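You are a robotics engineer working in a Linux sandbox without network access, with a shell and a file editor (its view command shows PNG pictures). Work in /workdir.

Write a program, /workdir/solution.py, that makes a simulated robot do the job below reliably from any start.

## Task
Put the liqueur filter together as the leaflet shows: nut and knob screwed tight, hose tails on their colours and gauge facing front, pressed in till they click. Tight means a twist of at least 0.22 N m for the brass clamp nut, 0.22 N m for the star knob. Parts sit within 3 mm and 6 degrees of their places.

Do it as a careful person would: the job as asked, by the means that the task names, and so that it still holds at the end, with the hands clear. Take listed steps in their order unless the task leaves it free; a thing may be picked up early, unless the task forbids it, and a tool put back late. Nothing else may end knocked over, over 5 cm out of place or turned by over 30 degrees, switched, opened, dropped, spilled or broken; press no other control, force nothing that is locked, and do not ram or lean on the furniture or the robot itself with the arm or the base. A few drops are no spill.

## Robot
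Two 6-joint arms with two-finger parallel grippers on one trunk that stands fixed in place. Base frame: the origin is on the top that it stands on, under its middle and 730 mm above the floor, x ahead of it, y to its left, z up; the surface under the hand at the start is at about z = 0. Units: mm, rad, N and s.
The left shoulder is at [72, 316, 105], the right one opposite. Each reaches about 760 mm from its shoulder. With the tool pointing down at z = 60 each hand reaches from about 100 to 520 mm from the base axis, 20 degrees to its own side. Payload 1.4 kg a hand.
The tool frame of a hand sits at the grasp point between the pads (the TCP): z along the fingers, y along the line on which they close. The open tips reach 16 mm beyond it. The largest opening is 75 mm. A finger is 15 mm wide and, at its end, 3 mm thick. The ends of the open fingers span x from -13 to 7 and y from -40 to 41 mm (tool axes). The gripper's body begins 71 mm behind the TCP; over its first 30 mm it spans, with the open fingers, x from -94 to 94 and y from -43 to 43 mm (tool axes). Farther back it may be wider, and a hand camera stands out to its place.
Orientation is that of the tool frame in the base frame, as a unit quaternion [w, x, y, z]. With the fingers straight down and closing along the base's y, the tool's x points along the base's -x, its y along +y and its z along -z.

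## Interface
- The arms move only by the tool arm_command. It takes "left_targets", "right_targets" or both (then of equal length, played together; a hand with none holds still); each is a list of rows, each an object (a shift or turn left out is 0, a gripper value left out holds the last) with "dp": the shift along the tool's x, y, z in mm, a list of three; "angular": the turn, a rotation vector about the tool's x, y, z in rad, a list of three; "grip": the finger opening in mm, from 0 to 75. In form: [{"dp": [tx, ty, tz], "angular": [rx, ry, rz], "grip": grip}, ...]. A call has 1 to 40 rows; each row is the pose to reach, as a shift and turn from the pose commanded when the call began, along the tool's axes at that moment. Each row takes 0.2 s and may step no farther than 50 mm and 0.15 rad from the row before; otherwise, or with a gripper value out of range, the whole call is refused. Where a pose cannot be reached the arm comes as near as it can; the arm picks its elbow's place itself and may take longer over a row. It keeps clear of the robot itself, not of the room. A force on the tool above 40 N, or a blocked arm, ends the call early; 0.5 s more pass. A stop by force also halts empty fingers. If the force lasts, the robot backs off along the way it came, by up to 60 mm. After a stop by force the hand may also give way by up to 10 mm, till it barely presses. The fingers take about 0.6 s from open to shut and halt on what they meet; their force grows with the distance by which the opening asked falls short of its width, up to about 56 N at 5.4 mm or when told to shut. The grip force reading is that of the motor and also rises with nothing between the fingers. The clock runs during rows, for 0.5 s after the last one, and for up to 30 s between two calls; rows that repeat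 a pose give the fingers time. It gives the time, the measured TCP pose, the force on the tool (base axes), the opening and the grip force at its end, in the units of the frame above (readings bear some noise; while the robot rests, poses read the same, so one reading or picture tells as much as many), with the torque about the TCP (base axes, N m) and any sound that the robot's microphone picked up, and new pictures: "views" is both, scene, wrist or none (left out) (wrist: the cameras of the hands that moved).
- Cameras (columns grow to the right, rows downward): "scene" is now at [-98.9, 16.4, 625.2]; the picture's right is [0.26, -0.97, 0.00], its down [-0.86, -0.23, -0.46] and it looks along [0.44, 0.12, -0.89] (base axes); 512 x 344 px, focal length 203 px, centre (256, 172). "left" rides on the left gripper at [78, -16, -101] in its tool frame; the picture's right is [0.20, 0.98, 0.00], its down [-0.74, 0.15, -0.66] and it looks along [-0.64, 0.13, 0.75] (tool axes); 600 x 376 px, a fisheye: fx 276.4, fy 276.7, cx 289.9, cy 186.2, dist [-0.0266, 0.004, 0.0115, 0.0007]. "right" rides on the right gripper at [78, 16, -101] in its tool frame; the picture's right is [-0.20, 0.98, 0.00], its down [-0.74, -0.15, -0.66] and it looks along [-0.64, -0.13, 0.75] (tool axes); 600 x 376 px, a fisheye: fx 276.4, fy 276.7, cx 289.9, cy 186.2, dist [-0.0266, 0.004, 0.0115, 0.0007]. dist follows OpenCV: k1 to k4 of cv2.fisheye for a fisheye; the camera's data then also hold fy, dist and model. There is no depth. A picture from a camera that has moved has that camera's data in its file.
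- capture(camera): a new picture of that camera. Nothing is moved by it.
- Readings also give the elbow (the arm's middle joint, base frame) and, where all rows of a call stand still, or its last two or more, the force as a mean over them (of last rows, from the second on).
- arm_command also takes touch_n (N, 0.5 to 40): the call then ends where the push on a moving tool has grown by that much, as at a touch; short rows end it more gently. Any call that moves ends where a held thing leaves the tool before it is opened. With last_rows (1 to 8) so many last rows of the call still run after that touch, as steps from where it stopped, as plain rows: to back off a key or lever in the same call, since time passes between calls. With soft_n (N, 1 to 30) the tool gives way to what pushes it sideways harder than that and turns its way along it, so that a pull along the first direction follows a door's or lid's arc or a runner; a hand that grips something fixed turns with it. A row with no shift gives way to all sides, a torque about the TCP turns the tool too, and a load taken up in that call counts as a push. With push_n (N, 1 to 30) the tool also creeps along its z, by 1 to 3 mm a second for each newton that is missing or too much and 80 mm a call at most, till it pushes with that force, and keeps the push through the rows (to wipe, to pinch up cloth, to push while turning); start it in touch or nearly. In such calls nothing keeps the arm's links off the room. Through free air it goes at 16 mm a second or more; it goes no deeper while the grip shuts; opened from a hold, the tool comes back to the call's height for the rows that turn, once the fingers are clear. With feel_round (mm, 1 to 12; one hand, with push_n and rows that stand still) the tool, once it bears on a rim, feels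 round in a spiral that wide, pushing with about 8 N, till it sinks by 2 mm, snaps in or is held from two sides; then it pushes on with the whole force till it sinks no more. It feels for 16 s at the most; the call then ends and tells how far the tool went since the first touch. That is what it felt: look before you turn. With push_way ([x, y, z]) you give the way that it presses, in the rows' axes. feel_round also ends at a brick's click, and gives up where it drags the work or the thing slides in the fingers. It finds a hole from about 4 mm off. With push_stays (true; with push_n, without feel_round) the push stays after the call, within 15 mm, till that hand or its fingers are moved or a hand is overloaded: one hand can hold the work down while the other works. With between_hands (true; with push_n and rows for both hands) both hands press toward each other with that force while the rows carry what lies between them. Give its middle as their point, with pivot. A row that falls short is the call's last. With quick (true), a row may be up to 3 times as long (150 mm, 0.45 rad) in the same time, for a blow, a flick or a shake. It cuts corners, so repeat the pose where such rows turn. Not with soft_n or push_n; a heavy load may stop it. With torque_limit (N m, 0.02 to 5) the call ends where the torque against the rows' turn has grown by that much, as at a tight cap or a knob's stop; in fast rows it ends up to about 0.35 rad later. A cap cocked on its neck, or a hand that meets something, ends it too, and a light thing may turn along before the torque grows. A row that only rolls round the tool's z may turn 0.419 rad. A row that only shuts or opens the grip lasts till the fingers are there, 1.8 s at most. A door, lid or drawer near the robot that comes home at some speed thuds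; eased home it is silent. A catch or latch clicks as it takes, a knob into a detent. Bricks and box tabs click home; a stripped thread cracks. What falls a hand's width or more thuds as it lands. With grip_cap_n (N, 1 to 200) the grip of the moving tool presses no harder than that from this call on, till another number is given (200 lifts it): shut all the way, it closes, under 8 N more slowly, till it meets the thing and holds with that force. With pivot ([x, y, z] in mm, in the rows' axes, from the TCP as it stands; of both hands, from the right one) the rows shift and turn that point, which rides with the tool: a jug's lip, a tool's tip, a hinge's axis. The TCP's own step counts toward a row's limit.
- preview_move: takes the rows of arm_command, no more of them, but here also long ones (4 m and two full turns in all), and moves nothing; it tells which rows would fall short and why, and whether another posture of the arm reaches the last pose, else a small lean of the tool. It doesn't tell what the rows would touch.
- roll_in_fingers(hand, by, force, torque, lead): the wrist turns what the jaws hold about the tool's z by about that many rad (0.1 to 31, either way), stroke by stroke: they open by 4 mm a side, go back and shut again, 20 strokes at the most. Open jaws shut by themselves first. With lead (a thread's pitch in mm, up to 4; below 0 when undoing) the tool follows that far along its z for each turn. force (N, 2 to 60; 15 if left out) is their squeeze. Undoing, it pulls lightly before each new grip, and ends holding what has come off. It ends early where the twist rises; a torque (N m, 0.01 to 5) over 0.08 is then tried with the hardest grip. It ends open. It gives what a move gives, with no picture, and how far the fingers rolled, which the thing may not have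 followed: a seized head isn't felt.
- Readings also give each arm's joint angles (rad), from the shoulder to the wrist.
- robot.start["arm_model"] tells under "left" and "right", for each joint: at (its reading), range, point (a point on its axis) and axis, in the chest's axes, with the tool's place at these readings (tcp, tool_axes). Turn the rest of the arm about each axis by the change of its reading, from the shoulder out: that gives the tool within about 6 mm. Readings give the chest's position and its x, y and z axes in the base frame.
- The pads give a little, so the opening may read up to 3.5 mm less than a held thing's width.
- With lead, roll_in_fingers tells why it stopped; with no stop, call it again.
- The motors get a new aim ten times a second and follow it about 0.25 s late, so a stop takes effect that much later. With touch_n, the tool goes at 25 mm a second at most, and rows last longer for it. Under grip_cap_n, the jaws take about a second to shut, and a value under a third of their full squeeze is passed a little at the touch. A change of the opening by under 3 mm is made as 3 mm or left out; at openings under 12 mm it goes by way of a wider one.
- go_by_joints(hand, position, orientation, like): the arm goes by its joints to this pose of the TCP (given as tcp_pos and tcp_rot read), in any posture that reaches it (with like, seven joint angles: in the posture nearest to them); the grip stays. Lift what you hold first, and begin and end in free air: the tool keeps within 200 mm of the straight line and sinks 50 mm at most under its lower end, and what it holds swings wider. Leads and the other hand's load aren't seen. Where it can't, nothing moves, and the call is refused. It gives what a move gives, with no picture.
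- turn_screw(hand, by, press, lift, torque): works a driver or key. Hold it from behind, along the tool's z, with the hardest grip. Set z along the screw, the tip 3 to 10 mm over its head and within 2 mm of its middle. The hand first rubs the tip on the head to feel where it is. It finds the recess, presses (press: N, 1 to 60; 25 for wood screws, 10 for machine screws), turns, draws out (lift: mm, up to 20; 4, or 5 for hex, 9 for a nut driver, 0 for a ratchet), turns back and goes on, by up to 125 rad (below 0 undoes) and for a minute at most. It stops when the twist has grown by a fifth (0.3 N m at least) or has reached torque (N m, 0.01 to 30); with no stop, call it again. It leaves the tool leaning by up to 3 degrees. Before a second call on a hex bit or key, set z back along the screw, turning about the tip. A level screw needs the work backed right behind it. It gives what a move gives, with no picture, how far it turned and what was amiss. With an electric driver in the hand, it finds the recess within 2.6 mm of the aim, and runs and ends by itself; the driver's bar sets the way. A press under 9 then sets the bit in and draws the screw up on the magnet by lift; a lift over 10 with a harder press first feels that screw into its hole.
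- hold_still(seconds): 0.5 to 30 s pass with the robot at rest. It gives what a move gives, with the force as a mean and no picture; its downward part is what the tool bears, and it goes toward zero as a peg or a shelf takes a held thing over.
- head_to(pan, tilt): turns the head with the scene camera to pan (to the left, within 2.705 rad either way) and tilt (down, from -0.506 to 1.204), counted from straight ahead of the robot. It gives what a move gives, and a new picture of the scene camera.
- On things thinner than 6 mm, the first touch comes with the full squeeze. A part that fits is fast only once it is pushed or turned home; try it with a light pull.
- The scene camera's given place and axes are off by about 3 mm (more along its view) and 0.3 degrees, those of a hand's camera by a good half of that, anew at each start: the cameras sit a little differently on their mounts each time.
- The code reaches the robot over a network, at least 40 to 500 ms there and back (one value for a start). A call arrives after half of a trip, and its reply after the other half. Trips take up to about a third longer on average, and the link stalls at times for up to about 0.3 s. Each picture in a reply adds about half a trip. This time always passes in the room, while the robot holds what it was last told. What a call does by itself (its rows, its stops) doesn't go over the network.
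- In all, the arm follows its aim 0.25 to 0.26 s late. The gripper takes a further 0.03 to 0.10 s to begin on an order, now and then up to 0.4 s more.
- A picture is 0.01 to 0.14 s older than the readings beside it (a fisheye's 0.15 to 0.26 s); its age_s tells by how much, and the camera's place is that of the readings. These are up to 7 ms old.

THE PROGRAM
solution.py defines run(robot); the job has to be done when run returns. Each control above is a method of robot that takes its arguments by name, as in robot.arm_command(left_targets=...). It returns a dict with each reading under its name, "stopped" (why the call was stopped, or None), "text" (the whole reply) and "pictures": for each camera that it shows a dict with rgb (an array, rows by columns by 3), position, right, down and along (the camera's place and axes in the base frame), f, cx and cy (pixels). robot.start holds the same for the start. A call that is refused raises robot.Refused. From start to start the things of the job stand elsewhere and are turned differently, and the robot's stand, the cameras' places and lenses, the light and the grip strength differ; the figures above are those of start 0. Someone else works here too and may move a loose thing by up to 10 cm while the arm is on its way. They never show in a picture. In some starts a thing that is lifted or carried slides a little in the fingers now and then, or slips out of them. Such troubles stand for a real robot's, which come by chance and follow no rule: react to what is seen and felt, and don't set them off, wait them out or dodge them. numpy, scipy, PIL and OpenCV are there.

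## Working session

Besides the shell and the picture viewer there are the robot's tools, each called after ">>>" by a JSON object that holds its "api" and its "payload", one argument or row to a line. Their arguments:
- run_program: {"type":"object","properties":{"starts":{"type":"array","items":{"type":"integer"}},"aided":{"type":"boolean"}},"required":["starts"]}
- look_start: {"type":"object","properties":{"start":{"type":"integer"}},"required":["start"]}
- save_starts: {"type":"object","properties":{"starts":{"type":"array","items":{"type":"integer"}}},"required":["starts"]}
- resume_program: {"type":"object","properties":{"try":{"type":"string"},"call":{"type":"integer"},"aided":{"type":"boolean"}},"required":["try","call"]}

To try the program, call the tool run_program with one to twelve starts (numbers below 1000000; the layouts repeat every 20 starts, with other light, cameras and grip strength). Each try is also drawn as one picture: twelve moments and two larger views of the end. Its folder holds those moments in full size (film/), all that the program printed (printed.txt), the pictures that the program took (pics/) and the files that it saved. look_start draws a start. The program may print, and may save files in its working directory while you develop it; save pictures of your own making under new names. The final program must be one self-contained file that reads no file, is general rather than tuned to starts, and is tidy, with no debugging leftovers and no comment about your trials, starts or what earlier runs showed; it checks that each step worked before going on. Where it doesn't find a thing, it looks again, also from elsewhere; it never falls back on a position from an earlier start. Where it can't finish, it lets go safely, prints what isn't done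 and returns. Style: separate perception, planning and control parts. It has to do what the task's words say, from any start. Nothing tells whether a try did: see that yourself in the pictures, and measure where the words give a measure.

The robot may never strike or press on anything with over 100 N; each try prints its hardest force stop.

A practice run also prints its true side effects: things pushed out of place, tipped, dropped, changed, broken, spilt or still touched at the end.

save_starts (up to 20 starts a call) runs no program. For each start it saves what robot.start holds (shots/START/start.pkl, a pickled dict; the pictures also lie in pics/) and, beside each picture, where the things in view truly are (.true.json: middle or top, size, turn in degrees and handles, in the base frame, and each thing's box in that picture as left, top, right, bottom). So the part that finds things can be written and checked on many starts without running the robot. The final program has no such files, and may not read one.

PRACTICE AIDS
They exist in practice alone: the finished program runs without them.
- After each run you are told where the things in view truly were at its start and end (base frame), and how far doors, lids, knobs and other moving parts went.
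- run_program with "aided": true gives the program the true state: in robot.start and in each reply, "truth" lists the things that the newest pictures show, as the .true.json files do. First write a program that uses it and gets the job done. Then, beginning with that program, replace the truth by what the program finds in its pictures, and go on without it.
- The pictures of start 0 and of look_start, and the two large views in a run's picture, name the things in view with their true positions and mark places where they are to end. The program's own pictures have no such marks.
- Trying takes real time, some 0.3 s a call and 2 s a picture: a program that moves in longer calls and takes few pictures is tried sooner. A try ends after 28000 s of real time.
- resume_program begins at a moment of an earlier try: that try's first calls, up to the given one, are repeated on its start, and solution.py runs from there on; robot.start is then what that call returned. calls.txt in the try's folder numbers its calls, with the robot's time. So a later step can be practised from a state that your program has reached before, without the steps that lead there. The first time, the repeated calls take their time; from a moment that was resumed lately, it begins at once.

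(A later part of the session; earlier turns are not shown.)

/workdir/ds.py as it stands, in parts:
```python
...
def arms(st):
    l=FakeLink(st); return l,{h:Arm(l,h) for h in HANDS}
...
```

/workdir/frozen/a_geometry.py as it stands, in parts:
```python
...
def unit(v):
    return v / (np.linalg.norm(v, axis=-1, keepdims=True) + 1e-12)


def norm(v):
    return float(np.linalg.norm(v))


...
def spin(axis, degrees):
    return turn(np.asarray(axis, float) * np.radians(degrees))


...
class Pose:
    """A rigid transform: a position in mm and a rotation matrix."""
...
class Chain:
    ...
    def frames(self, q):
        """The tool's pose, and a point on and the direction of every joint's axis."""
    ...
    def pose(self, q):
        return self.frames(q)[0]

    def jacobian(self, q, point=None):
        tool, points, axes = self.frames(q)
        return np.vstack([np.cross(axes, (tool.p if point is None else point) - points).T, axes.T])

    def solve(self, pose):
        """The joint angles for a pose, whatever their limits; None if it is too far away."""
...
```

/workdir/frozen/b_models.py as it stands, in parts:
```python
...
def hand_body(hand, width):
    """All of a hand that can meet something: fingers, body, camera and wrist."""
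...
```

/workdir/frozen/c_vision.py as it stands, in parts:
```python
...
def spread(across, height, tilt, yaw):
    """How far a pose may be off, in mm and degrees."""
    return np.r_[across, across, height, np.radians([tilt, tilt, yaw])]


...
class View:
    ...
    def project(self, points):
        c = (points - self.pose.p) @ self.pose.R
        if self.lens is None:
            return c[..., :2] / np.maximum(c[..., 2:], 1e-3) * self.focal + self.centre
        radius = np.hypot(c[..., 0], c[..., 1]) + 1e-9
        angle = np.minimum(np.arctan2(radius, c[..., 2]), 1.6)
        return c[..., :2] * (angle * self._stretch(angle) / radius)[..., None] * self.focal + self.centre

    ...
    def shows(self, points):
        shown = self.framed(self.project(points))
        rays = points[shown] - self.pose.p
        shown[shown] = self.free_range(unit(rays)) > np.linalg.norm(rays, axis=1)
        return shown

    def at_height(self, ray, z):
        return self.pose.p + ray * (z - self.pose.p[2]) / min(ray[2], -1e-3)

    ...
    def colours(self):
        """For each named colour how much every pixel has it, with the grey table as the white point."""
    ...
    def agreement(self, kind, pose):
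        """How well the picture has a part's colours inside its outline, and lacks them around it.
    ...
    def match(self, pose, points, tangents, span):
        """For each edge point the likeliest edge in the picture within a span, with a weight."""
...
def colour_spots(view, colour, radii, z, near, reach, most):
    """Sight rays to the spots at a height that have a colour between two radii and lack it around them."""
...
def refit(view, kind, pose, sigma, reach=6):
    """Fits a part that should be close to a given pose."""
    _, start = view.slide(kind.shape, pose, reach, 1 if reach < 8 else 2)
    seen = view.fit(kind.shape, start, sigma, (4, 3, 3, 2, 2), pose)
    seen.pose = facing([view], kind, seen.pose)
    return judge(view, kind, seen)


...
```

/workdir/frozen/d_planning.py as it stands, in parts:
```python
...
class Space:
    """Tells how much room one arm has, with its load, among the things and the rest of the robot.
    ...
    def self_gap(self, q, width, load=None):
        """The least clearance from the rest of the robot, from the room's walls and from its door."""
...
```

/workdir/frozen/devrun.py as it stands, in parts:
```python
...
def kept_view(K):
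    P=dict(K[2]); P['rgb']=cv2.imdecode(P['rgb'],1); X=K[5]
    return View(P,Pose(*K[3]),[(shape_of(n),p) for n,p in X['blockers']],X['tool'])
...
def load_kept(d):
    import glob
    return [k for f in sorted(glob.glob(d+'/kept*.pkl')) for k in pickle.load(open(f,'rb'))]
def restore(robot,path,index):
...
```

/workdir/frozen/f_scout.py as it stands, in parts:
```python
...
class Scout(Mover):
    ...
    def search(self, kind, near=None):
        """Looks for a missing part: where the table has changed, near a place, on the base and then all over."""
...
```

```bash
cd /workdir; awk '/STEP 15/,0' runs/046_start244/log.txt | grep -vE " rate " | head -64 | cut -c1-140; grep -E "spot|errors" runs/046_start244/log.txt
```

```text
 1431 STEP 15 press in the gauge t=1430.8
 1431 plan gauge [239.3 -21.3  47.1] right 4.64 (28, 270, 0, (0.0), (0.0), (34.0)) 64 direct
 1441 see gauge 0.00 0.23 1.00 [  -0.2   -4.8   -4.5   56.7   30.  -163.6] #165
 1441 TROUBLE press in the gauge the camera does not find the gauge
 1447 located 0.81 [356.4  57.1   0. ] -173.88
 1449 changes [([ 126.8, -740.6,   20. ]), ([ 345.3, -916.7,   20. ]), ([ 74.5, 595.9,  20. ]), ([239.3, -21.3,  47.1])]
 1449 found gauge []
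 1449 found gauge [] #166 #167
 1454 found gauge [] #168 #169
 1468 found gauge [(([425. ,  -8.8,  29.1]), 78)]
 1468 TROUBLE press in the gauge no hand can take the gauge
 1503 located 0.81 [356.4  57.2   0. ] -173.88
 1506 changes [([ 128.5, -742.9,   20. ]), ([ 346. , -917.9,   20. ]), ([ 74. , 607.1,  20. ]), ([425. ,  -8.8,  29.1])]
 1506 found gauge []
 1506 found gauge [] #170 #171
 1510 found gauge [] #172 #173
 1525 found gauge [] #174 #175 #176
 1587 found gauge [] #177 #178 #179
 1628 found gauge [] #180 #181 #182
 1708 found gauge [(([ 268.2, -351.5,   41. ]), 0)]
 1708 plan gauge [ 268.2 -351.5   41. ] right 5.64 (-10, 90, 0, (0.0), (0.0), (34.0)) 64 stand
 1743 see gauge 0.89 0.88 1.00 [-3.   0.3  2.   0.   0.4 -0.5] #183
 1752 see gauge 0.89 0.88 1.00 [ 0.7 -0.5  0.4  0.  -0.1 -0. ] #184
 1756 at [-0.3  0.2 -0.8  0.1  0.2 -0.2]
 1758 width 44.00 29.70
 1760 load 0.81 0.87 [-0.5 -0.3  0.4  0.1  0.4 -0.3] #185
 1771 load 0.79 0.87 [-0.  -0.5 -0.2  0.7 -0.2  0.1] #186
 1771 base 0.89 0.18 139 [ 2.3  3.5  3.   0.2 -0.3  0.2] #187
 1776 load 0.79 0.87 [ 0.   0.3  0.  -0.5  0.  -0.1] #188
 1776 base 0.87 0.17 122 [-0.4 -1.6  2.7  0.   0.3 -0. ] #189
 1776 off [-11.   -4.9   2.3   0.4   0.5   0.2]
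 1780 load 0.75 0.89 [ 0.3 -0.1  0.   0.1  0.3  0.1] #190
 1780 base 0.81 0.13 91 [ 0.2  1.4  3.   0.2  0.  -0. ] #191
 1780 off [-1.7 -3.6 -2.4 -0.4  0.1 -0. ]
 1784 load 0.79 0.88 [-0.1 -0.1  0.   0.2 -0.1  0. ] #192
 1784 base 0.80 0.12 85 [ 0.5 -0.4  3.2  0.2  0.  -0. ] #193
 1784 off [-1.4 -3.  -6.7 -0.7  0.2 -0.1]
 1788 load 0.77 0.88 [ 0.  -0.1  0.   0.1  0.  -0. ] #194
 1788 base 0.81 0.13 88 [ 0.1  0.2  3.3  0.2 -0.   0.1] #195
 1788 off [-2.5 -6.3 -5.3 -1.2  0.5 -0. ]
 1788    TRUE lined gauge [ 2.5  5.3 77. ] tilt 2 yaw -105 [40.0, 113.0]
 1793 entered 9.59
 1797 pushed 9.80
 1799 load 0.78 0.88 [-0.1  0.3 -0.1 -0.5 -0.1 -0. ] #196
 1799 base 0.80 0.12 87 [-0.2 -0.1  2.8  0.3 -0.  -0. ] #197
 1804 load 0.77 0.88 [ 0.  -0.3 -0.1  0.4 -0.   0.1] #198
 1804 base 0.81 0.14 94 [0.1 0.1 3.2 0.1 0.1 0. ] #199
 1804 off [-1.9 -4.3 -5.1 -0.5  0.4 -0.2]
 1807 load 0.77 0.88 [ 0.   0.   0.  -0.   0.   0.1] #200
 1807 base 0.82 0.13 91 [-0.   0.   3.1  0.2  0.1  0.1] #201
 1807 off [-0.6 -3.8 -2.4 -0.6  0.1 -0.2]
 1811 load 0.81 0.88 [-0.1  0.   0.  -0.  -0.1 -0. ] #202
 1811 base 0.83 0.13 92 [-0.3  0.1  3.   0.1 -0.  -0. ] #203
 1811 off [-1.3 -3.7 -5.5 -0.9  0.4  0.1]
 1815 load 0.79 0.88 [-0.  -0.  -0.1  0.  -0.1  0. ] #204
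 1815 base 0.83 0.14 95 [-0.  -0.9  2.8  0.   0.1 -0.1] #205
 1815 off [-2.3 -4.8 -4.8 -1.2  0.4  0.3]
 1815    TRUE lined gauge [ 4.3  3.1 77. ] tilt 2 yaw -105 [40.0, 113.0]
 1821 entered 10.33
 1825 pushed 10.57
 1826 load 0.77 0.88 [-0.1  0.1 -0.1 -0.1 -0.2 -0. ] #206
 1826 base 0.82 0.13 90 [ 0.   1.   3.   0.2 -0.   0. ] #207
 1830 load 0.80 0.87 [ 0.   0.3  0.1 -0.5  0.1 -0.1] #208
 1830 base 0.77 0.12 81 [ 0.6 -0.3  3.3  0.2  0.  -0. ] #209
   34 errors [-0.  -0.   0.   0.5  0.7  2.2] [ 1.9  0.2 -0.8]
   34 errors [ 0.1 -0.2  0.1  4.2  0.8 -0.1] [17.1  1.7 -4.2]
   85 errors [ 0.3 -0.1 -0.2  0.8  0.4  2.7] [ 3.9  2.  -1.6]
   85 errors [ 0.3 -0.1 -0.   4.4  0.5  0.1] [18.2  0.  -4.1] #0 #1 #2 #3 #4 #5 #6 #7 #8 #9 #10 #11 #12 #13 #14 #15 #16 #17 #18 #19
   85 spot [359.   9.   0.] -172.37 [-0. 50.  0.] 32.77
  148 spot [357.7  51.6   0. ] -173.46 [ 0. 10.  0.] 4.87
  184 spot [357.1  57.2   0. ] -173.90 [0. 0. 0.] 0.00
```

```bash
cd /workdir; grep -E "rate (gauge|blue|yellow)|found (gauge|blue|yellow)" runs/046_start244/log.txt | head -22 | cut -c1-110; awk '$1>3700' runs/046_start244/log.txt | grep -E "plan|see|TROUBLE|found|rate|STEP" | head -34 | cut -c1-130; python3 - <<'E'
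import devrun; from devrun import *
K=load_kept('runs/046_start253')
for i in (107,112,113,114,115,122,123,124,131):
    X=K[i][5]; p=X['items'][0][1]; t=min((x for x in X['truth'] if x['name']=='filter pad'),key=lambda x:norm(vec(*x['centre'])-p.p))
    s=X['tool'](hand_body('right',56).soles)[:,2].min()
    print(i,p.p,round(p.tilt),'true',t['centre'],t.get('tilt'),t.get('foot_top_z'),'soles %.1f'%s)
E
```

```text
   85 rate blue tail [ 286.1 -119.5   10.7] 81 0.72 8
   85 found blue tail [(([ 286.1, -115.1,    9. ]), 90)]
   85 rate yellow tail [ 242.  -290.4   14.8] 84 0.74 5
   85 rate yellow tail [ 243.1 -295.1   14.3] 81 0.17 5
   85 rate yellow tail [ 242.9 -281.    15. ] 87 0.59 6
   85 found yellow tail [(([ 242.2, -290.5,   14.4]), 84)]
   85 rate gauge [243.1 -12.3  48.1] 12 0.36 8
   85 rate gauge [  95.  -265.9   30.1] 88 0.00 0
   85 rate gauge [331.8  63.9  42.9] 5 0.14 6
   85 found gauge [(([239.3, -21.3,  47.1]), 21)]
 1449 found gauge []
 1449 found gauge [] #166 #167
 1454 found gauge [] #168 #169
 1468 rate gauge [ 299.8 -379.6   22. ] 86 0.00 0
 1468 rate gauge [103.7 596.3  25.6] 94 0.00 0
 1468 rate gauge [414.7  -2.7  24.5] 87 0.48 2
 1468 rate gauge [240.2  45.2  29.2] 73 0.45 2
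 1468 rate gauge [16.6 26.9 27.5] 92 0.00 1
 1468 rate gauge [ 57.6 599.6  36.6] 94 0.00 0
 1468 rate gauge [384.7 -21.   61.3] 86 0.23 2
 1468 rate gauge [363.3 -25.5  67.1] 87 0.00 2
 1468 found gauge [(([425. ,  -8.8,  29.1]), 78)]
 3729 see gauge 0.90 0.92 1.00 [ 0.3 -1.9 -2.6 -0.1 -0.1 -0.1] #835
 3729 plan blue tail [ 286.1 -115.1    9. ] left 8.50 (-48, 0, 0, (0.0), (0.0), (9.5)) 44 stand
 3747 see blue tail 0.82 0.83 1.00 [ 2.  -6.2  4.6 -0.6 -1.   0.4] #836
 3751 see blue tail 0.82 0.84 1.00 [-0.   1.6  1.4  0.3  0.5  0.4] #837
 3792 see blue tail 0.76 0.65 1.00 [ 0.5  1.1 -0.3  0.9 -0.  -0. ] #845
 3792 plan blue tail [438.9  88.9  59. ] left 3.49 (-10, 0, 0, (0.0), (0.0), (9.5)) 44 direct
 3798 see blue tail 0.76 0.66 1.00 [-2.8 -2.   1.6 -0.1 -0.   0. ] #846
 3802 see blue tail 0.00 0.47 1.00 [ 2.6 -4.3  3.2  0.  -0.1  0. ] #847
 3802 TROUBLE press in the blue tail the camera does not find the blue tail
 3810 found blue tail []
 3810 found blue tail [] #848 #849
 3815 found blue tail [] #850 #851
 3824 rate blue tail [434.4  90.5  59.5] 1 0.49 2
 3824 found blue tail [(([436.4,  88.9,  57.1]), 0)]
 3824 plan blue tail [436.4  88.9  57.1] left 5.25 (35, 0, 0, (0.0), (0.0), (9.5)) 44 direct
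 3834 see blue tail 0.79 0.70 1.00 [ 1.  -0.3  0.8  0.1  0.  -0. ] #852
 3839 see blue tail 0.77 0.66 1.00 [-0.3 -0.5  0.8 -0.   0.   0. ] #853
 3891 STEP 17 press in the yellow tail t=3890.8
 3891 plan yellow tail [ 242.2 -290.5   14.4] right 15.63 (62, 0, 0, (0.0), (0.0), (9.5)) 44 stand
 3922 see yellow tail 0.84 0.70 1.00 [-1.7  2.3 -1.8  2.4  0.2  2.9] #867
 3930 see yellow tail 0.82 0.65 1.00 [ 0.1  0.   3.7 -0.7 -0.  -0.3] #868
 3996 see yellow tail 0.00 0.50 1.00 [-3.  -6.5 -5.2 -1.6  0.8 -0. ] #886
 3996 TROUBLE press in the yellow tail the camera does not find the yellow tail
 4006 found yellow tail [] #887 #888
 4011 rate yellow tail [430.9  36.8  47.8] 0 0.26 1
 4011 rate yellow tail [416.4  16.9  59.3] 2 0.41 1
 4011 found yellow tail [(([417.8,  18.7,  58.2]), 0)]
 4011 plan yellow tail [417.8  18.7  58.2] right 9.78 (-20, 0, 0, (0.0), (0.0), (9.5)) 44 stand
 4022 see yellow tail 0.00 0.27 1.00 [ 5.   3.  -0.1  0.   0.  -0. ] #889
 4022 TROUBLE press in the yellow tail the camera does not find the yellow tail
 4030 found yellow tail [] #890 #891
 4035 rate yellow tail [433.4  35.3  48.4] 0 0.26 1
 4035 rate yellow tail [417.3  13.1  61.4] 1 0.29 1
 4035 found yellow tail []
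107 [344.1 206.8  43.9] 1 true [341.0, 203.0, 41.0] 0 [39.0, 43.0] soles 37.6
112 [ 317.8 -172.   148.3] 1 true [314.0, -173.0, 149.0] 0 [147.0, 151.0] soles 141.5
113 [ 318.8 -170.6   98.4] 5 true [316.0, -172.0, 99.0] 5 [94.0, 104.0] soles 91.8
114 [ 319.9 -170.7   99.5] 4 true [318.0, -172.0, 100.0] 4 [95.0, 105.0] soles 91.5
115 [ 319.6 -171.1  100.4] 6 true [318.0, -173.0, 101.0] 5 [95.0, 106.0] soles 91.1
122 [ 320.6 -170.7  100.9] 4 true [318.0, -172.0, 101.0] 3 [97.0, 105.0] soles 91.3
123 [ 322.  -169.3  100.6] 3 true [318.0, -173.0, 100.0] 5 [95.0, 105.0] soles 89.8
124 [ 320.9 -170.6   99.2] 15 true [317.0, -172.0, 99.0] 15 [87.0, 111.0] soles 78.6
131 [ 321.5 -170.    96.9] 1 true [316.0, -173.0, 96.0] 1 [93.0, 99.0] soles 41.6
```

```bash
cd /workdir; python3 - <<'E'
import devrun,re; from devrun import *
for s in (240,244,245,247,249,253):
    d='runs/046_start%d'%s; K=load_kept(d); L=open(d+'/log.txt').read().split('\n'); out=[]; step=0; n=0
    for a,b in zip(L,L[1:]):
        if 'STEP' in a: step=int(a.split()[2]); n=0
        if ' down 90' in b and n<2:
            n+=1
            i=int(a.split('#')[1]); X=K[i][5]; nm,p=X['items'][0]
            ts=[x for x in X['truth'] if x['name']==nm]
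            t=min(ts,key=lambda x:norm(vec(*x['centre'])-p(UP*(5 if 'disc' in nm else 2))))
            so=X['tool'](hand_body('right',56).soles)[:,2].min()
            out.append('%d%s est%.1f true%.0f/t%s oh%.1f'%(step,nm[0],p.p[2],t['centre'][2]-(5 if 'disc' in nm else 2),t['tilt'],p.p[2]-so))
    print(s,' | '.join(out))
E
python3 show.py 046s244:0-19 5 300 290
```

```text
240 3d est91.3 true91/t0 oh-1.9 | 4f est91.2 true91/t6 oh3.1 | 5d est90.4 true90/t0 oh-1.7 | 6f est91.4 true90/t4 oh3.6 | 7d est90.2 true89/t1 oh-2.4 | 8f est90.8 true90/t0 oh4.3 | 9d est96.1 true94/t1 oh-0.8 | 9d est96.0 true94/t0 oh-0.8
244 3d est88.2 true88/t0 oh-0.8 | 4f est89.9 true88/t2 oh5.0 | 5d est90.4 true90/t1 oh-0.4 | 6f est90.0 true90/t2 oh3.4 | 7d est91.9 true91/t5 oh-2.3 | 8f est95.2 true94/t3 oh4.9 | 8f est95.1 true94/t3 oh4.8 | 9d est94.1 true94/t0 oh-2.8
245 3d est91.2 true89/t1 oh-0.1 | 4f est91.5 true89/t14 oh4.7 | 5d est89.9 true87/t0 oh-0.1 | 6f est91.6 true89/t6 oh4.3 | 7d est89.6 true87/t2 oh-2.7 | 8f est92.5 true90/t1 oh4.6 | 9d est98.6 true94/t0 oh0.7 | 9d est98.8 true94/t0 oh1.0
247 3d est90.3 true88/t1 oh-0.6 | 5d est89.0 true87/t0 oh-0.1 | 6f est88.3 true87/t2 oh2.8 | 7d est91.3 true89/t0 oh0.1 | 8f est92.3 true90/t0 oh0.4 | 9d est98.0 true94/t1 oh0.2 | 9d est101.6 true97/t1 oh0.2
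249 3d est90.4 true88/t0 oh0.1 | 4f est90.9 true89/t15 oh2.8 | 5d est91.0 true89/t0 oh-0.4 | 6f est90.8 true89/t1 oh4.5 | 7d est91.5 true89/t0 oh-0.8 | 8f est92.9 true91/t3 oh4.0 | 9d est101.8 true100/t13 oh3.4 | 9d est101.4 true99/t12 oh3.1
253 3d est89.5 true88/t0 oh-3.0 | 4f est90.9 true89/t4 oh3.9 | 5d est89.2 true88/t0 oh-0.9 | 6f est90.7 true90/t1 oh6.1 | 7d est91.4 true90/t1 oh-1.2 | 8f est98.4 true97/t5 oh6.6 | 8f est99.5 true98/t4 oh7.9 | 9d est99.1 true94/t0 oh0.3 | 9d est98.9 true94/t0 oh0.2
```

View /workdir/v/a.png

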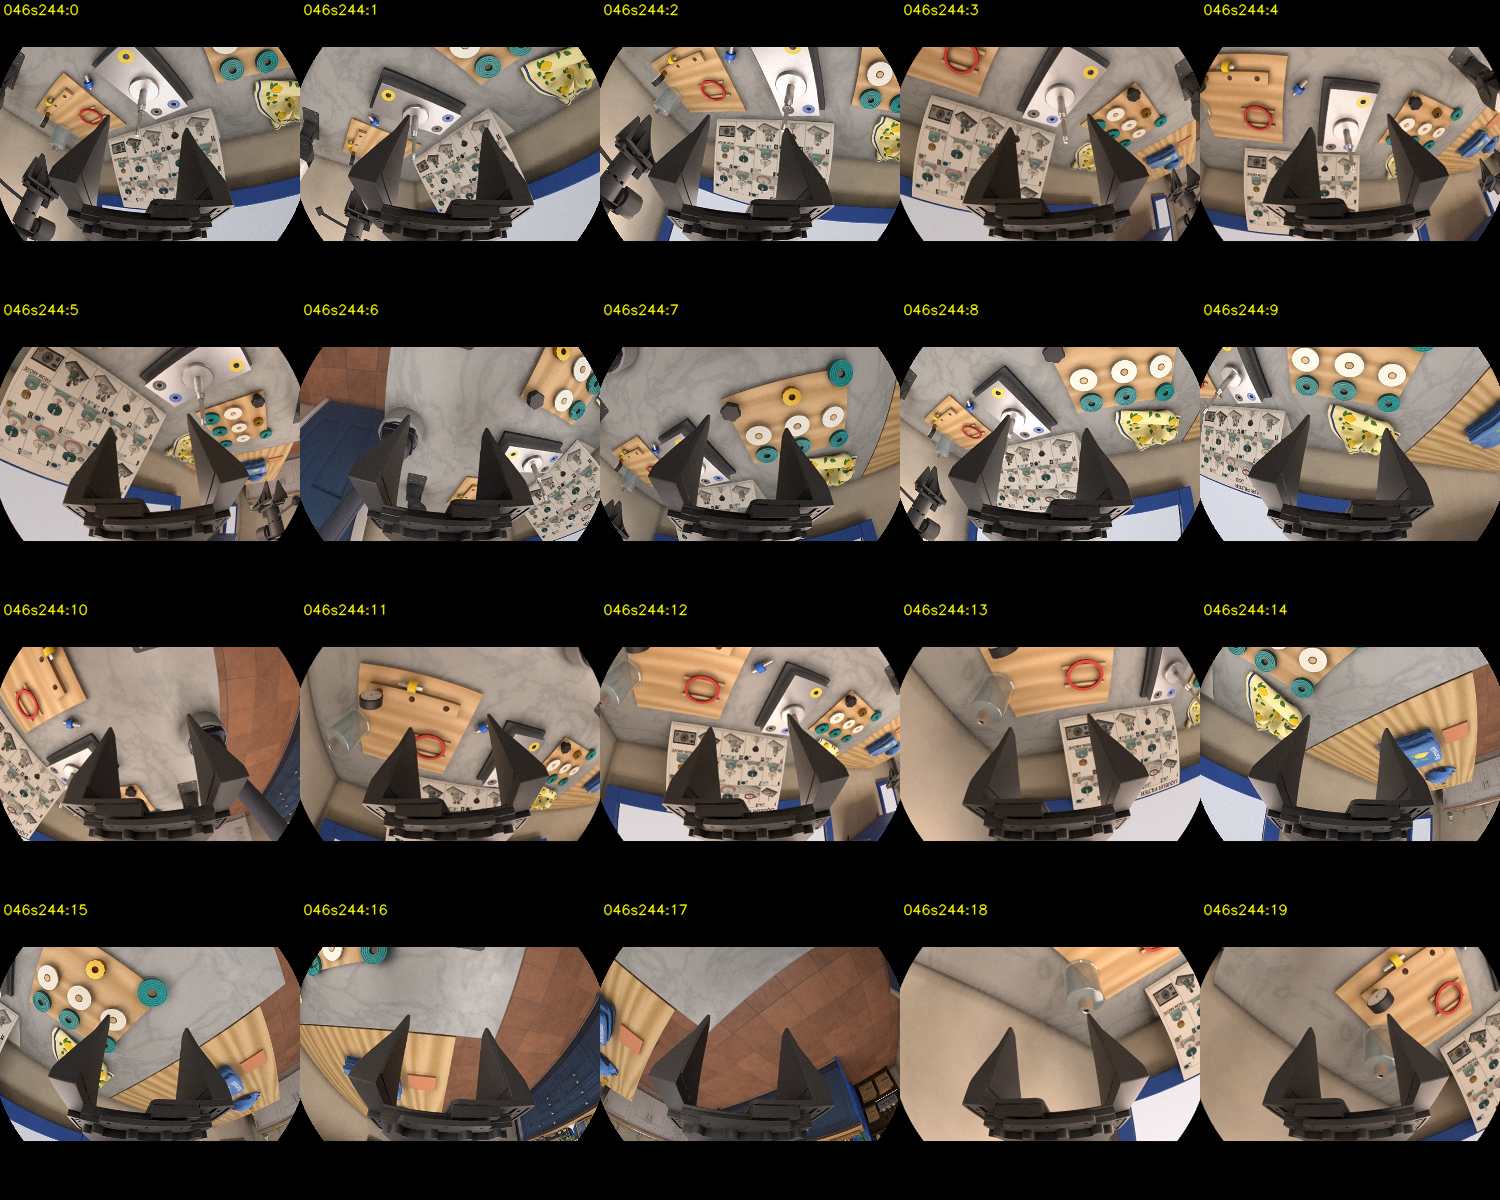

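```bash
cd /workdir; awk '/STEP 9/,0' runs/046_start249/log.txt | grep -vE " base | off " | head -22 | cut -c1-120; python3 - <<'E'
import devrun,re; from devrun import *
K=load_kept('runs/046_start244')
T=Pose((268,-351,21),spin(UP,-90))
for i in (11,19,0,3):
    v=kept_view(K[i]); print(i,'shows',v.shows(T(UP*36.8)[None]))
    for c in GAUGE.colours:
        print(c,[v.at_height(r,20)[:2].round().tolist() for r in colour_spots(v,c,GAUGE.radii,20,None,130,7)])
    print('true at',v.at_height(unit(T(UP*36.8)-v.pose.p),20))
    s=refit(v,GAUGE,T,spread(5,3,7,10),10); print(s.score,s.support,s.share,v.agreement(GAUGE,s.pose),s.pose.p)
    u=v.project(T(UP*55)).round().astype(int); print(v.rgb[u[1],u[0]],v.colours['dark'][u[1],u[0]])
E
python3 show.py 046s244:11,19,847,886+046s249:106,107 3 450 140
```

```text
  581 STEP 9 stack drain disc 4 t=580.8
  581 plan drain disc [111.4 419.1   5.5] left 1.76 (-30, 0, 0, (0.0), (0.0), (8.5)) 75 direct
  589 see drain disc 0.79 0.83 1.00 [-1.5 -2.3  0.9  0.  -0.   0. ] #98
  594 see drain disc 0.77 0.68 1.00 [ 1.   1.6 -0.6  0.   0.   0. ] #99
  599 at [ 0.1 -0.2  2.3 -0.1  0.4 -0.1]
  601 width 56.10 27.10
  603 load 0.69 0.86 [ 0.4  0.1  0.2  0.1 -0.1  0. ] #100
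  612 load 0.67 0.86 [-0.1  0.3  0.3  0.1  0.1  0.1] #101
  617 load 0.79 0.90 [ 2.4 -0.4 -2.3 -9.8  8.  -4.9] #103
  622 load 0.70 0.90 [ 1.3  1.   1.  -0.2  0.1 -0.1] #105
  622    TRUE lined drain disc [  1.  -0. 173.] tilt 13 yaw 126 [159.0, 187.0]
  628 load 0.63 0.90 [-0.   0.1  0.1 -0.   0.1 -0. ] #107
  628 down 149.94 -1.02 0.57 [-0.6, 0.6, 0.2]
  649 load 0.70 0.90 [ 0.2  0.2 -0.3  0.1  0.   0. ] #108
  649 down 90.40 11.53 1.65 [-0.5, 5.7, 4.0]
  669 load 0.68 0.89 [-0.   0.1  0.   0.1  0.2  0. ] #109
  669 down 90.40 11.01 1.43 [0.7, 5.7, 5.1]
  689 load 0.71 0.90 [-0.1 -0.1 -0.1  0.   0.1 -0. ] #110
  689 down 90.40 10.40 2.43 [-0.7, 4.3, 3.2]
  689 TROUBLE stack drain disc 4 the drain disc caught on the rod
  697 load 0.89 0.88 [-0.7 -1.2 -1.1  8.2 -6.2  3.7] #111
  699 located 0.85 [156.1  -5.3   0.1] -88.69
11 shows [ True]
dark [[244.0, 176.0], [244.0, 24.0], [440.0, -40.0], [260.0, -60.0], [300.0, -380.0], [376.0, -52.0], [84.0, 188.0]]
white [[436.0, -4.0], [536.0, -68.0], [536.0, -152.0], [60.0, 72.0], [488.0, -0.0], [280.0, -20.0], [68.0, 116.0]]
true at [ 290.4 -369.9   20. ]
0.8541688118056054 0.8464721441268921 1.0 0.8618654794843187 [ 269.3 -353.6   16. ]
[70 61 55] 1.0
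19 shows [ True]
dark [[292.0, -368.0]]
white [[512.0, -68.0], [184.0, -324.0], [532.0, -276.0], [316.0, -144.0], [456.0, -144.0], [520.0, -136.0], [272.0, -356.0]]
true at [ 286.3 -355.1   20. ]
0.8251794798899506 0.8741738796234131 1.0 0.7761850801564879 [ 266.6 -352.1   16.7]
[91 80 75] 0.3569023
0 shows [ True]
dark [[432.0, 76.0], [296.0, 60.0], [344.0, 64.0], [376.0, 68.0], [244.0, -16.0], [96.0, -280.0], [452.0, 344.0]]
white [[536.0, 104.0], [344.0, 196.0], [316.0, 24.0], [372.0, -40.0], [468.0, 8.0], [416.0, 40.0], [536.0, -64.0]]
true at [ 278.9 -434.3   20. ]
0.7963025718021931 0.7937018275260925 1.0 0.7989033160782937 [ 271.4 -356.1   20.1]
[63 58 60] 1.0
3 shows [False]
dark [[244.0, 180.0], [80.0, 284.0], [84.0, 204.0], [444.0, -36.0], [300.0, -56.0], [244.0, -4.0], [392.0, -44.0]]
white [[368.0, 56.0], [328.0, 284.0], [468.0, 32.0], [536.0, 104.0], [428.0, -8.0], [320.0, -24.0], [428.0, 32.0]]
true at [ 276.9 -388.1   20. ]
0.0 0.0 0.0 0.0 [ 268. -351.   21.]
[50 40 34] 1.0
```

View /workdir/v/a.png

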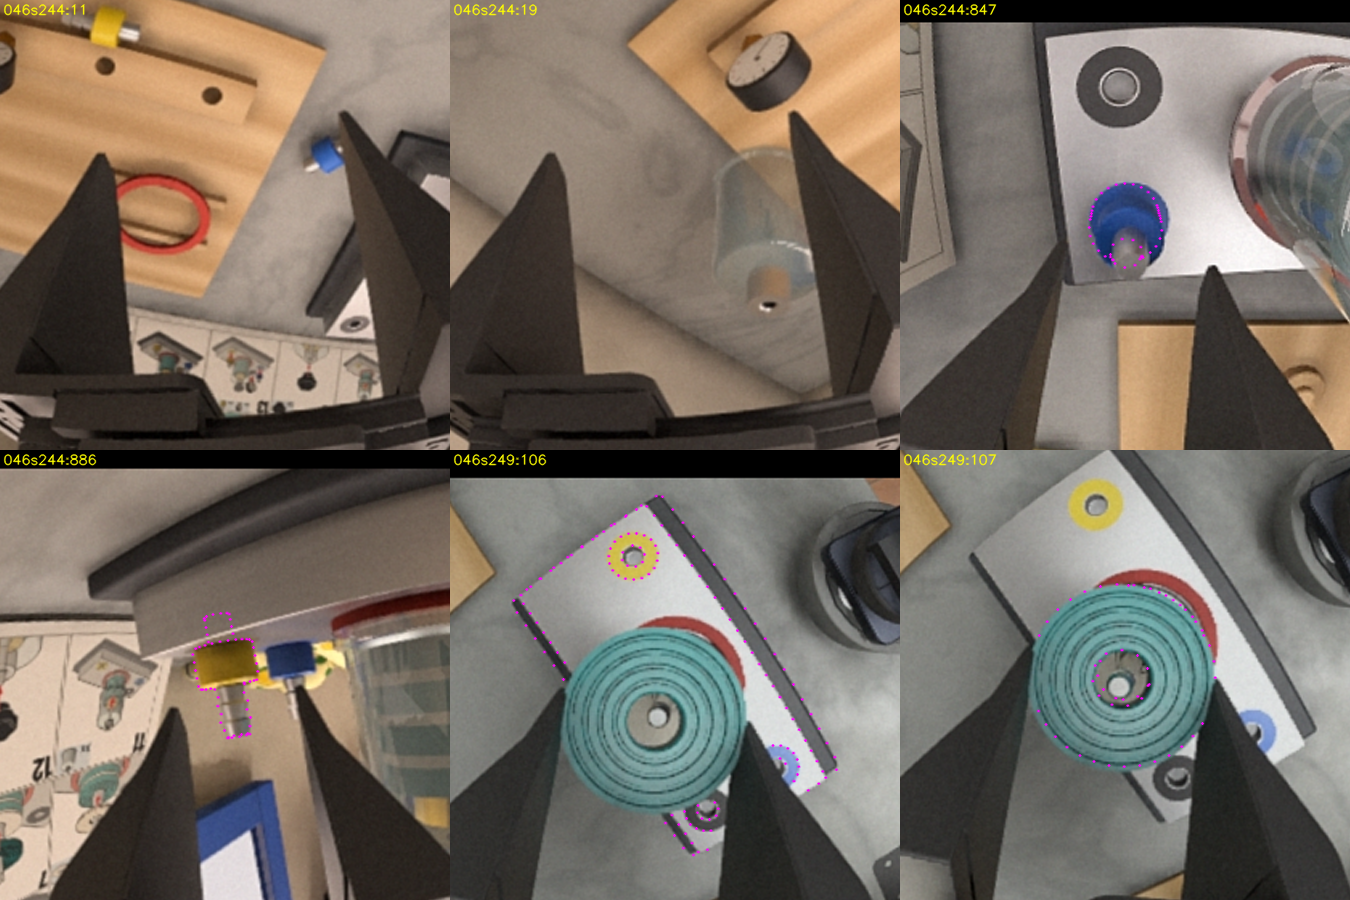

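```bash
cd /workdir; for f in runs/04[2-6]*/log.txt runs/03[7-9]*/log.txt runs/04[01]*/log.txt; do awk -v f=$f '/STEP/{s=$4" "$5" "$6" "$7} / width /{w=$3;t=$1} /left the tool/{print substr(f,6,12), s, "w",w, "dt",$1-t}' $f; done; echo; cat runs/04[2-6]*/log.txt | awk '/ plan /{k=$3" "$4} / width /{n[k]++} END{for(k in n) print k,n[k]}' | sed 's/\[.* / /' | awk '{n[$1]+=$NF} END{for(k in n) printf "%s %d; ", k,n[k]}'; echo; python3 - <<'E'
import glob,re,collections
R=collections.defaultdict(list); F=collections.defaultdict(list)
N={'seal':1,'drain disc':4,'filter pad':3}
for f in glob.glob('/workdir/runs/04[3-6]*/log.txt'):
    D=collections.defaultdict(list)
    for l in open(f):
        if 'STEP 1 ' in l: break
        m=re.match(r' *\d+ rate (.*?) \[(.*)\] (\d+) ([\d.]+)',l)
        if m:
            p=[float(x) for x in m[2].split()]
            D[m[1]].append((float(m[4]),p))
    for k,v in D.items():
        v.sort(reverse=True); u=[]
        for r,p in v:
            if all(abs(p[0]-q[0])+abs(p[1]-q[1])>35 for _,q in u): u.append((r,p))
        n=N.get(k,1); R[k]+=[r for r,_ in u[:n]]; F[k]+=[r for r,_ in u[n:]]
for k in R: print(k,sorted(R[k])[:6],'false',sorted(F[k])[-4:])
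E
```

```text
042_start104 draw the base near w  dt 130
042_start105 press in the gauge w 43.90 dt 2
043_start203 stack filter pad 1 w 55.60 dt 28
043_start210 stack filter pad 1 w 57.40 dt 8
043_start210 stack filter pad 1 w 57.40 dt 9
044_start211 stack filter pad 2 w 57.10 dt 6
044_start211 stack filter pad 2 w 57.10 dt 7
044_start214 stack filter pad 1 w 56.00 dt 37
044_start214 stack filter pad 3 w 53.00 dt 25
044_start215 stack filter pad 1 w 55.50 dt 27
044_start215 stack filter pad 2 w 55.00 dt 23
044_start217 put on the bowl w 26.90 dt 355
044_start217 put on the bowl w 26.90 dt 356
046_start245 lay in the seal w  dt 254
046_start245 stack filter pad 3 w 55.00 dt 5
046_start245 stack filter pad 3 w 55.00 dt 6
046_start247 stack filter pad 1 w 54.90 dt 25
046_start247 stack filter pad 3 w 55.30 dt 5
046_start247 stack filter pad 3 w 55.30 dt 6
037_start13/ put on the clamp w 35.10 dt 5
037_start13/ put on the clamp w 35.10 dt 6
037_start9/l stack filter pad 2 w 57.00 dt 29

star 13; drain 94; gauge 26; yellow 9; filter 65; clamp 18; seal 19; bowl 18; blue 12; 
seal [0.7, 0.79, 0.8, 0.81, 0.81, 0.81] false []
drain disc [0.45, 0.62, 0.67, 0.72, 0.72, 0.73] false []
filter pad [0.73, 0.74, 0.76, 0.76, 0.76, 0.76] false []
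clamp nut [0.51, 0.65, 0.66, 0.8, 0.81, 0.81] false [0.0, 0.0]
star knob [0.61, 0.64, 0.65, 0.67, 0.67, 0.69] false [0.33, 0.33, 0.41, 0.44]
bowl [0.35, 0.36, 0.54, 0.55, 0.55, 0.55] false [0.36, 0.38, 0.41, 0.41]
blue tail [0.37, 0.49, 0.58, 0.62, 0.68, 0.7] false [0.13, 0.17, 0.22, 0.31]
yellow tail [0.69, 0.7, 0.72, 0.72, 0.72, 0.72] false [0.38, 0.43, 0.55, 0.58]
gauge [0.36, 0.38, 0.42, 0.5, 0.68, 0.72] false [0.34, 0.39, 0.41, 0.51]
```

```bash
cd /workdir; python3 - <<'E'
import devrun,re; from devrun import *
np.set_printoptions(precision=3)
K=load_kept('runs/046_start244'); job=restore(None,'runs/046_start244',15); a=job.arms[1]
print(a.chain.low,a.chain.high)
for i in (186,188,190,192,194,198,200,202,204): print(i,K[i][5]['angles'],K[i][5]['tool'].p)
for run,st in (('046_start245',8),('046_start247',8),('043_start210',4),('044_start211',6)):
    d='runs/'+run; K=load_kept(d); L=open(d+'/log.txt').read().split('STEP %d '%st)[1].split('\n')
    l=next(l for l in L if ' load ' in l); X=K[int(l.split('#')[1])][5]; p=X['items'][0][1]
    print(run,'oh %.1f'%(p.p[2]-X['tool'](hand_body('right',56).soles)[:,2].min()),l[:70],L[1][40:80])
E
awk '$2>1770 && $2<1790' runs/046_start244/trace.txt | cut -c1-220; python3 show.py 046s244:193,195 2 600 300
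```

```text
[-2.583 -1.536  0.035 -1.536  0.035 -2.059] [3.019 2.059 3.054 1.536 3.107 2.059]
186 [ 1.263  0.471  1.263  1.301  1.708 -1.708] [262.378  65.792 124.185]
188 [ 1.264  0.492  1.304  1.248  1.715 -1.72 ] [264.376  69.496 106.564]
190 [ 1.249  0.527  1.271  1.253  1.723 -1.731] [273.073  72.963 102.044]
192 [ 1.248  0.539  1.268  1.255  1.725 -1.731] [273.796  73.118  98.211]
194 [ 1.247  0.537  1.265  1.269  1.725 -1.734] [273.311  70.368  99.534]
198 [ 1.252  0.53   1.275  1.252  1.723 -1.726] [271.708  72.647  99.547]
200 [ 1.25   0.534  1.26   1.266  1.727 -1.732] [273.374  72.657 102.429]
202 [ 1.253  0.538  1.268  1.258  1.727 -1.735] [272.093  73.448  98.747]
204 [ 1.256  0.537  1.269  1.265  1.731 -1.732] [271.15   71.92   98.912]
046_start245 oh 3.7   705 load 0.93 0.86 [ 0.1 -0.  -0.   0.   0.  -0. ] #109 ] left 0.65 (20, 0, 0, (0.0), (0.0), (3.
046_start247 oh 4.0   627 load 0.86 0.86 [ 0.3 -0.1 -0.1 -0.   0.2  0. ] #101 ] left 0.80 (28, 0, 0, (0.0), (0.0), (3.
043_start210 oh 5.4   294 load 0.78 0.81 [-0.3  0.2  0.1  0.1  0.2 -0.1] #52 ] left 0.70 (35, 3) 75 direct
044_start211 oh 3.7   405 load 0.75 0.87 [ 0.1  0.  -0.2 -0.1  0.4  0.1] #69 ] left 0.33 (28, 3) 75 direct
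449 1771.0 arm_ r n19  -> p[249.9  82.4 128.6] w43.7 g58 F[-1.  -3.2 -2.4] T[0.01, 0.05, -0.02]  
450 1775.7 arm_ r n19  -> p[252.6  85.8 110.9] w43.7 g58 F[-0.4 -0.2 -0.7] T[0.03, 0.02, 0.01]  
451 1780.0 arm_ r n17  -> p[261.6  88.7 105.9] w43.7 g58 F[ 0.5 -1.2  0.3] T[0.05, 0.02, 0.02]  
452 1783.8 arm_ r n15  -> p[262.5  89.2 101.6] w43.7 g58 F[0.3 1.5 0. ] T[0.03, -0.01, -0.02]  
453 1787.7 arm_ r n15  -> p[261.6  86.3 102.9] w43.7 g58 F[ 0.1  0.5 -1.1] T[0.01, -0.01, -0.02]  
```

View /workdir/v/a.png

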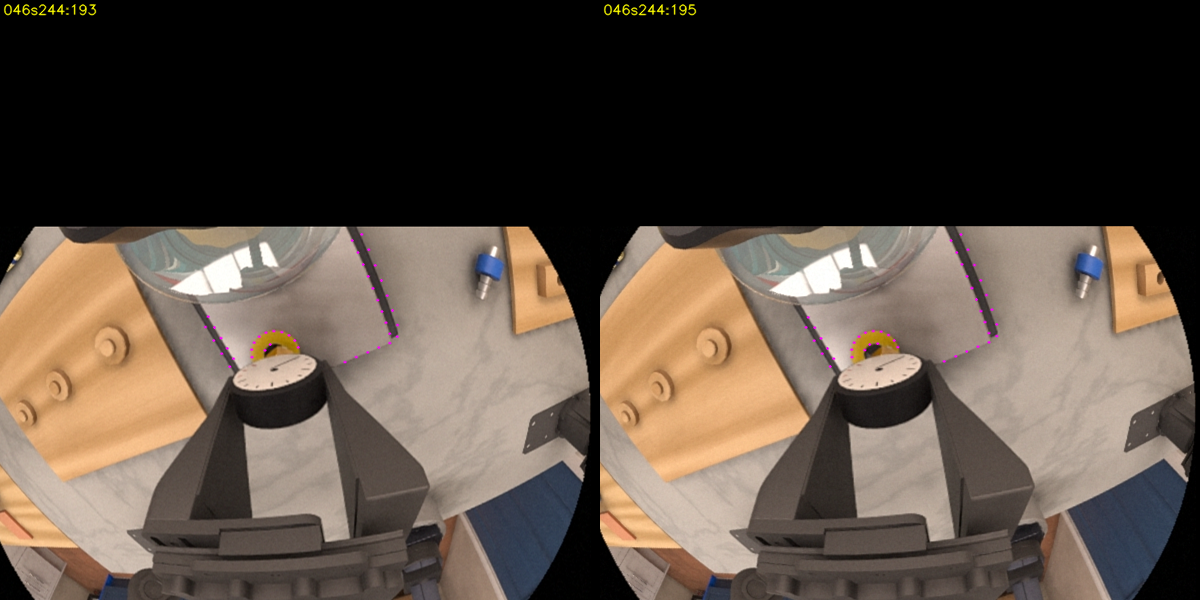

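```bash
cd /workdir; python3 - <<'E'
import re,numpy as np,glob
for f in ['runs/046_start244/trace.txt','runs/044_start212/trace.txt']:
  for h in 'rl':
    P=[(float(l.split()[1]),np.array(re.search(r'p\[(.*?)\]',l)[1].split(),float)) for l in open(f) if ' arm_ %s '%h in l]
    A=np.array([p for _,p in P]); hi=A[A[:,2]>185]; c=hi[np.argmax([(np.linalg.norm(hi-p,axis=1)<12).sum() for p in hi])]
    print(f[5:18],h,' '.join('%d:%s'%(t,','.join('%d'%x for x in p-c)) for t,p in P if np.linalg.norm(p-c)<28)[:600])
E
grep -v "arm_\|head_to\|capture" runs/046_start244/trace.txt | cut -c1-60 | head -20; grep -E "\{'[^}]*\}$" runs/046_start244/trace.txt | sed 's/.*T\[[^]]*\]//' | cut -c1-100 | sed 's/[0-9.-]\+/N/g' | sort | uniq -c | sort -rn | head
```

```text
046_start244/ r 67:1,0,4 147:0,0,0 182:0,-2,0 1118:3,-2,1 1445:4,0,-2 1501:5,-3,-3 1548:2,-2,-3 1619:3,-2,1 1945:0,-9,2 1949:0,-8,2 2132:0,-8,1 2136:0,-8,1 2317:0,-7,0 2320:0,-7,0 2505:1,-8,2 2508:1,-9,2 2692:1,-7,1 2696:1,-7,1 2878:0,-5,-1 2882:-1,-6,-2 3231:2,-6,0 3236:1,-7,0 3418:1,-5,-1 3422:0,-5,-1 3608:3,-5,0 3612:3,-6,0 3740:4,-2,-4 3818:4,-2,-2 4001:5,-2,-1 4026:1,-1,-3 4039:3,-4,-2 4104:3,-1,-3 4117:5,-1,-1 4182:4,-2,-1 4196:4,-2,-1 4247:2,-2,-1 4325:8,-1,-3 4346:5,0,-3 4397:4,-1,0 4467:6,0,-4 4500:9,14,-2 4509:6,0,-2 4522:5,0,-2 4567:3,0,1 4637:7,0,-4 4671:9,13,0 4681:5,0,-2 4694:5,0,-1 4746:5,-1,0 
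046_start244/ l 3:0,0,0 23:0,0,2 52:5,2,0 80:7,-1,0 1028:3,1,1 1435:2,3,2 1462:2,4,0 1519:4,0,1 1563:-8,13,3 1575:3,3,1 1685:2,3,0 3806:1,5,3 3918:2,3,1 4060:-12,15,-2 4072:2,4,-1 4138:-9,14,3 4150:2,2,-1 4217:-9,13,3 4229:2,4,-2 4285:2,2,0 4333:1,2,1 4368:-8,14,1 4380:4,3,0 4436:3,3,0 4489:3,3,0 4537:-9,15,0 4549:1,3,0 4606:3,3,0 4660:5,3,-1 4715:-7,16,1 4727:2,3,0 4784:2,3,-1 4838:3,0,-1 4887:-9,15,0 4899:2,4,-1 4955:4,3,0 5009:4,2,-2
044_start212/ r 937:-8,-2,-1 942:-7,1,-15 946:-3,0,0 975:2,3,0 976:2,3,0 990:0,-1,11 994:0,0,0 1019:1,5,0 1020:1,5,0 1033:-3,0,11 1037:0,1,-1
044_start212/ l 249:4,8,6 253:1,4,-4 258:3,5,-25 309:1,1,2 313:1,4,-9 362:-3,0,2 366:-2,3,-8 417:-4,2,-3 421:-3,3,-13 425:-2,4,-13 475:-1,0,4 479:0,1,-9 528:0,0,0 533:-1,0,-14 584:-1,2,5 588:-4,4,-5 592:0,2,-6 643:-2,1,1 647:-2,1,-10 651:0,2,-7 664:-6,11,-17 1158:-5,6,6 1162:-4,1,-4 1166:-3,0,-2 1170:-3,1,-3 1174:-3,0,-2 1179:-3,1,-16 1183:0,4,-16 1185:0,4,-15 1186:0,4,-15 1187:0,4,-15 1188:1,5,-15 1194:17,-14,5 1387:-1,2,-27 1402:0,1,-27 1404:0,1,-27 1410:0,-1,-27
247 1000.9 go_b l n0  -> p[356.   55.4 121.9] w34.0 g17 F[0.
377 1410.8 go_b l n0  -> p[358.9  55.2 170. ] w38.9 g12 F[ 0
      1  stopped in row N (left hand): the torque grew by the amount asked; the commanded pose is now the me
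      1  stopped in row N (left hand): the torque grew by the amount asked; the commanded pose is now the m
      1   {'heard': 'snap'}
```

```bash
cd /workdir; python3 - <<'E'
import devrun,re; from devrun import *
np.set_printoptions(precision=0)
K=load_kept('runs/046_start244'); job=restore(None,'runs/046_start244',15); a=job.arms[1]
L=open('runs/046_start244/log.txt').read().split('\n'); n=0
for p,l in zip(L,L[1:]):
    if ' off [' in l and 1770<float(l.split()[0])<1990:
        X=K[int(p.split('#')[-1])][5]; off=np.array(re.search(r'\[(.*)\]',l)[1].split(),float)/DEG
        X0=K[int(p.split('#')[-1])-1][5]
        J=a.chain.jacobian(X['angles']+a.offset,X0['items'][0][1].p); n+=1
        if n<12 or n>24: print(l[:6],-np.linalg.solve(J,off)*1e3,(X['angles']-[1.25,.53,1.26,1.26,1.72,-1.73])*1e3)
q=K[194][5]['angles']+a.offset; S=Space(job.world,a,other_parked=True); print(S.gap(q,44),S.self_gap(q,44),a.chain.frames(q)[1])
E
awk '$2>1787 && $2<1812' runs/046_start244/trace.txt | cut -c1-120
```

```text
 1776  [-17.  39. -47.  10.  10. -14.] [ 14. -38.  44. -12.  -5.  10.]
 1780  [ -1.   9. -23.   7.  -1.  -1.] [-1. -3. 11. -7.  3. -1.]
 1784  [ -1.  -1. -24.  12.  -1.  -3.] [-2.  9.  8. -5.  5. -1.]
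 1788  [ -0.   3. -24.  -1.   2.  -0.] [-3.  7.  5.  9.  5. -4.]
 1804  [  1.   7. -29.  11.   4.  -3.] [ 2.  0. 15. -8.  3.  4.]
 1807  [  1.   3. -14.   0.  -2.  -3.] [-0.  4. -0.  6.  7. -2.]
 1811  [  1.  -3. -17.   3.   2.   2.] [ 3.  8.  8. -2.  7. -5.]
 1815  [ -2.  -1. -16.  -4.   0.   4.] [ 6.  7.  9.  5. 11. -2.]
 1830  [ -0. -10.  -8. -12.  -6.  -2.] [-6.  0. 21. -7. 16. -7.]
 1835  [  2.   6. -15.  -3.   5.   2.] [ -7. -11.  25. -15.   5.  -7.]
 1839  [  0.   1. -14.   6.   5.   2.] [ -4.  -3.  21. -21.  10. -11.]
 1963  [  0.   6. -25.  11.  -0.   2.] [ 5.  3. 14. -9. 27. -3.]
 1966  [ -0.  -3. -14.  -1.  -0.   1.] [ 8. 10. 11. -4. 28. -4.]
 1970  [  3. -13.  -6.  -9.  -3.  -3.] [ 6. 13. 11. -2. 30.  1.]
 1974  [ -3.  10. -19.   3.   3.   2.] [ 10.  -9.  24. -12.  23.  -3.]
25.40963261084181 38.3388038690353 [[  78. -300.   60.]
 [  84. -281.  101.]
 [ 126. -153.  328.]
 [ 205.   87.  331.]
 [ 217.  124.  256.]
 [ 210.   84.  222.]]
453 1787.7 arm_ r n15  -> p[261.6  86.3 102.9] w43.7 g58 F[ 0.1  0.5 -1.1] T[0.01, -0.01, -0.02]  
454 1793.2 arm_ r n23  -> p[262.3  85.  101. ] w43.7 g59 F[0.1 0.2 3.7] T[-0.08, 0.08, -0.02]  
455 1795.5 arm_ r n8  -> p[261.3  86.3  98.6] w43.7 g59 F[-1.1 -3.  10.2] T[-0.09, 0.1, -0.02]  
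456 1797.3 arm_ r n6  -> p[262.7  85.3 100.9] w43.7 g58 F[-0.4 -0.7  3. ] T[-0.01, 0.05, 0.02]  
457 1799.1 arm_ r n5  -> p[264.   85.2 105.7] w43.7 g59 F[-0.8 -4.5 -1.8] T[0.02, 0.0, -0.03]  
459 1803.5 arm_ r n17  -> p[260.5  88.7 103.2] w43.7 g58 F[ 0.9  1.7 -0.2] T[0.02, -0.03, -0.01]  
460 1807.4 arm_ r n15  -> p[261.6  89.1 105.8] w43.7 g58 F[-0.1  0.  -1. ] T[-0.01, -0.02, -0.02]  
461 1811.3 arm_ r n15  -> p[260.6  89.5 102.4] w43.7 g58 F[-1.1 -1.6 -1.9] T[0.01, 0.01, -0.01]  
```

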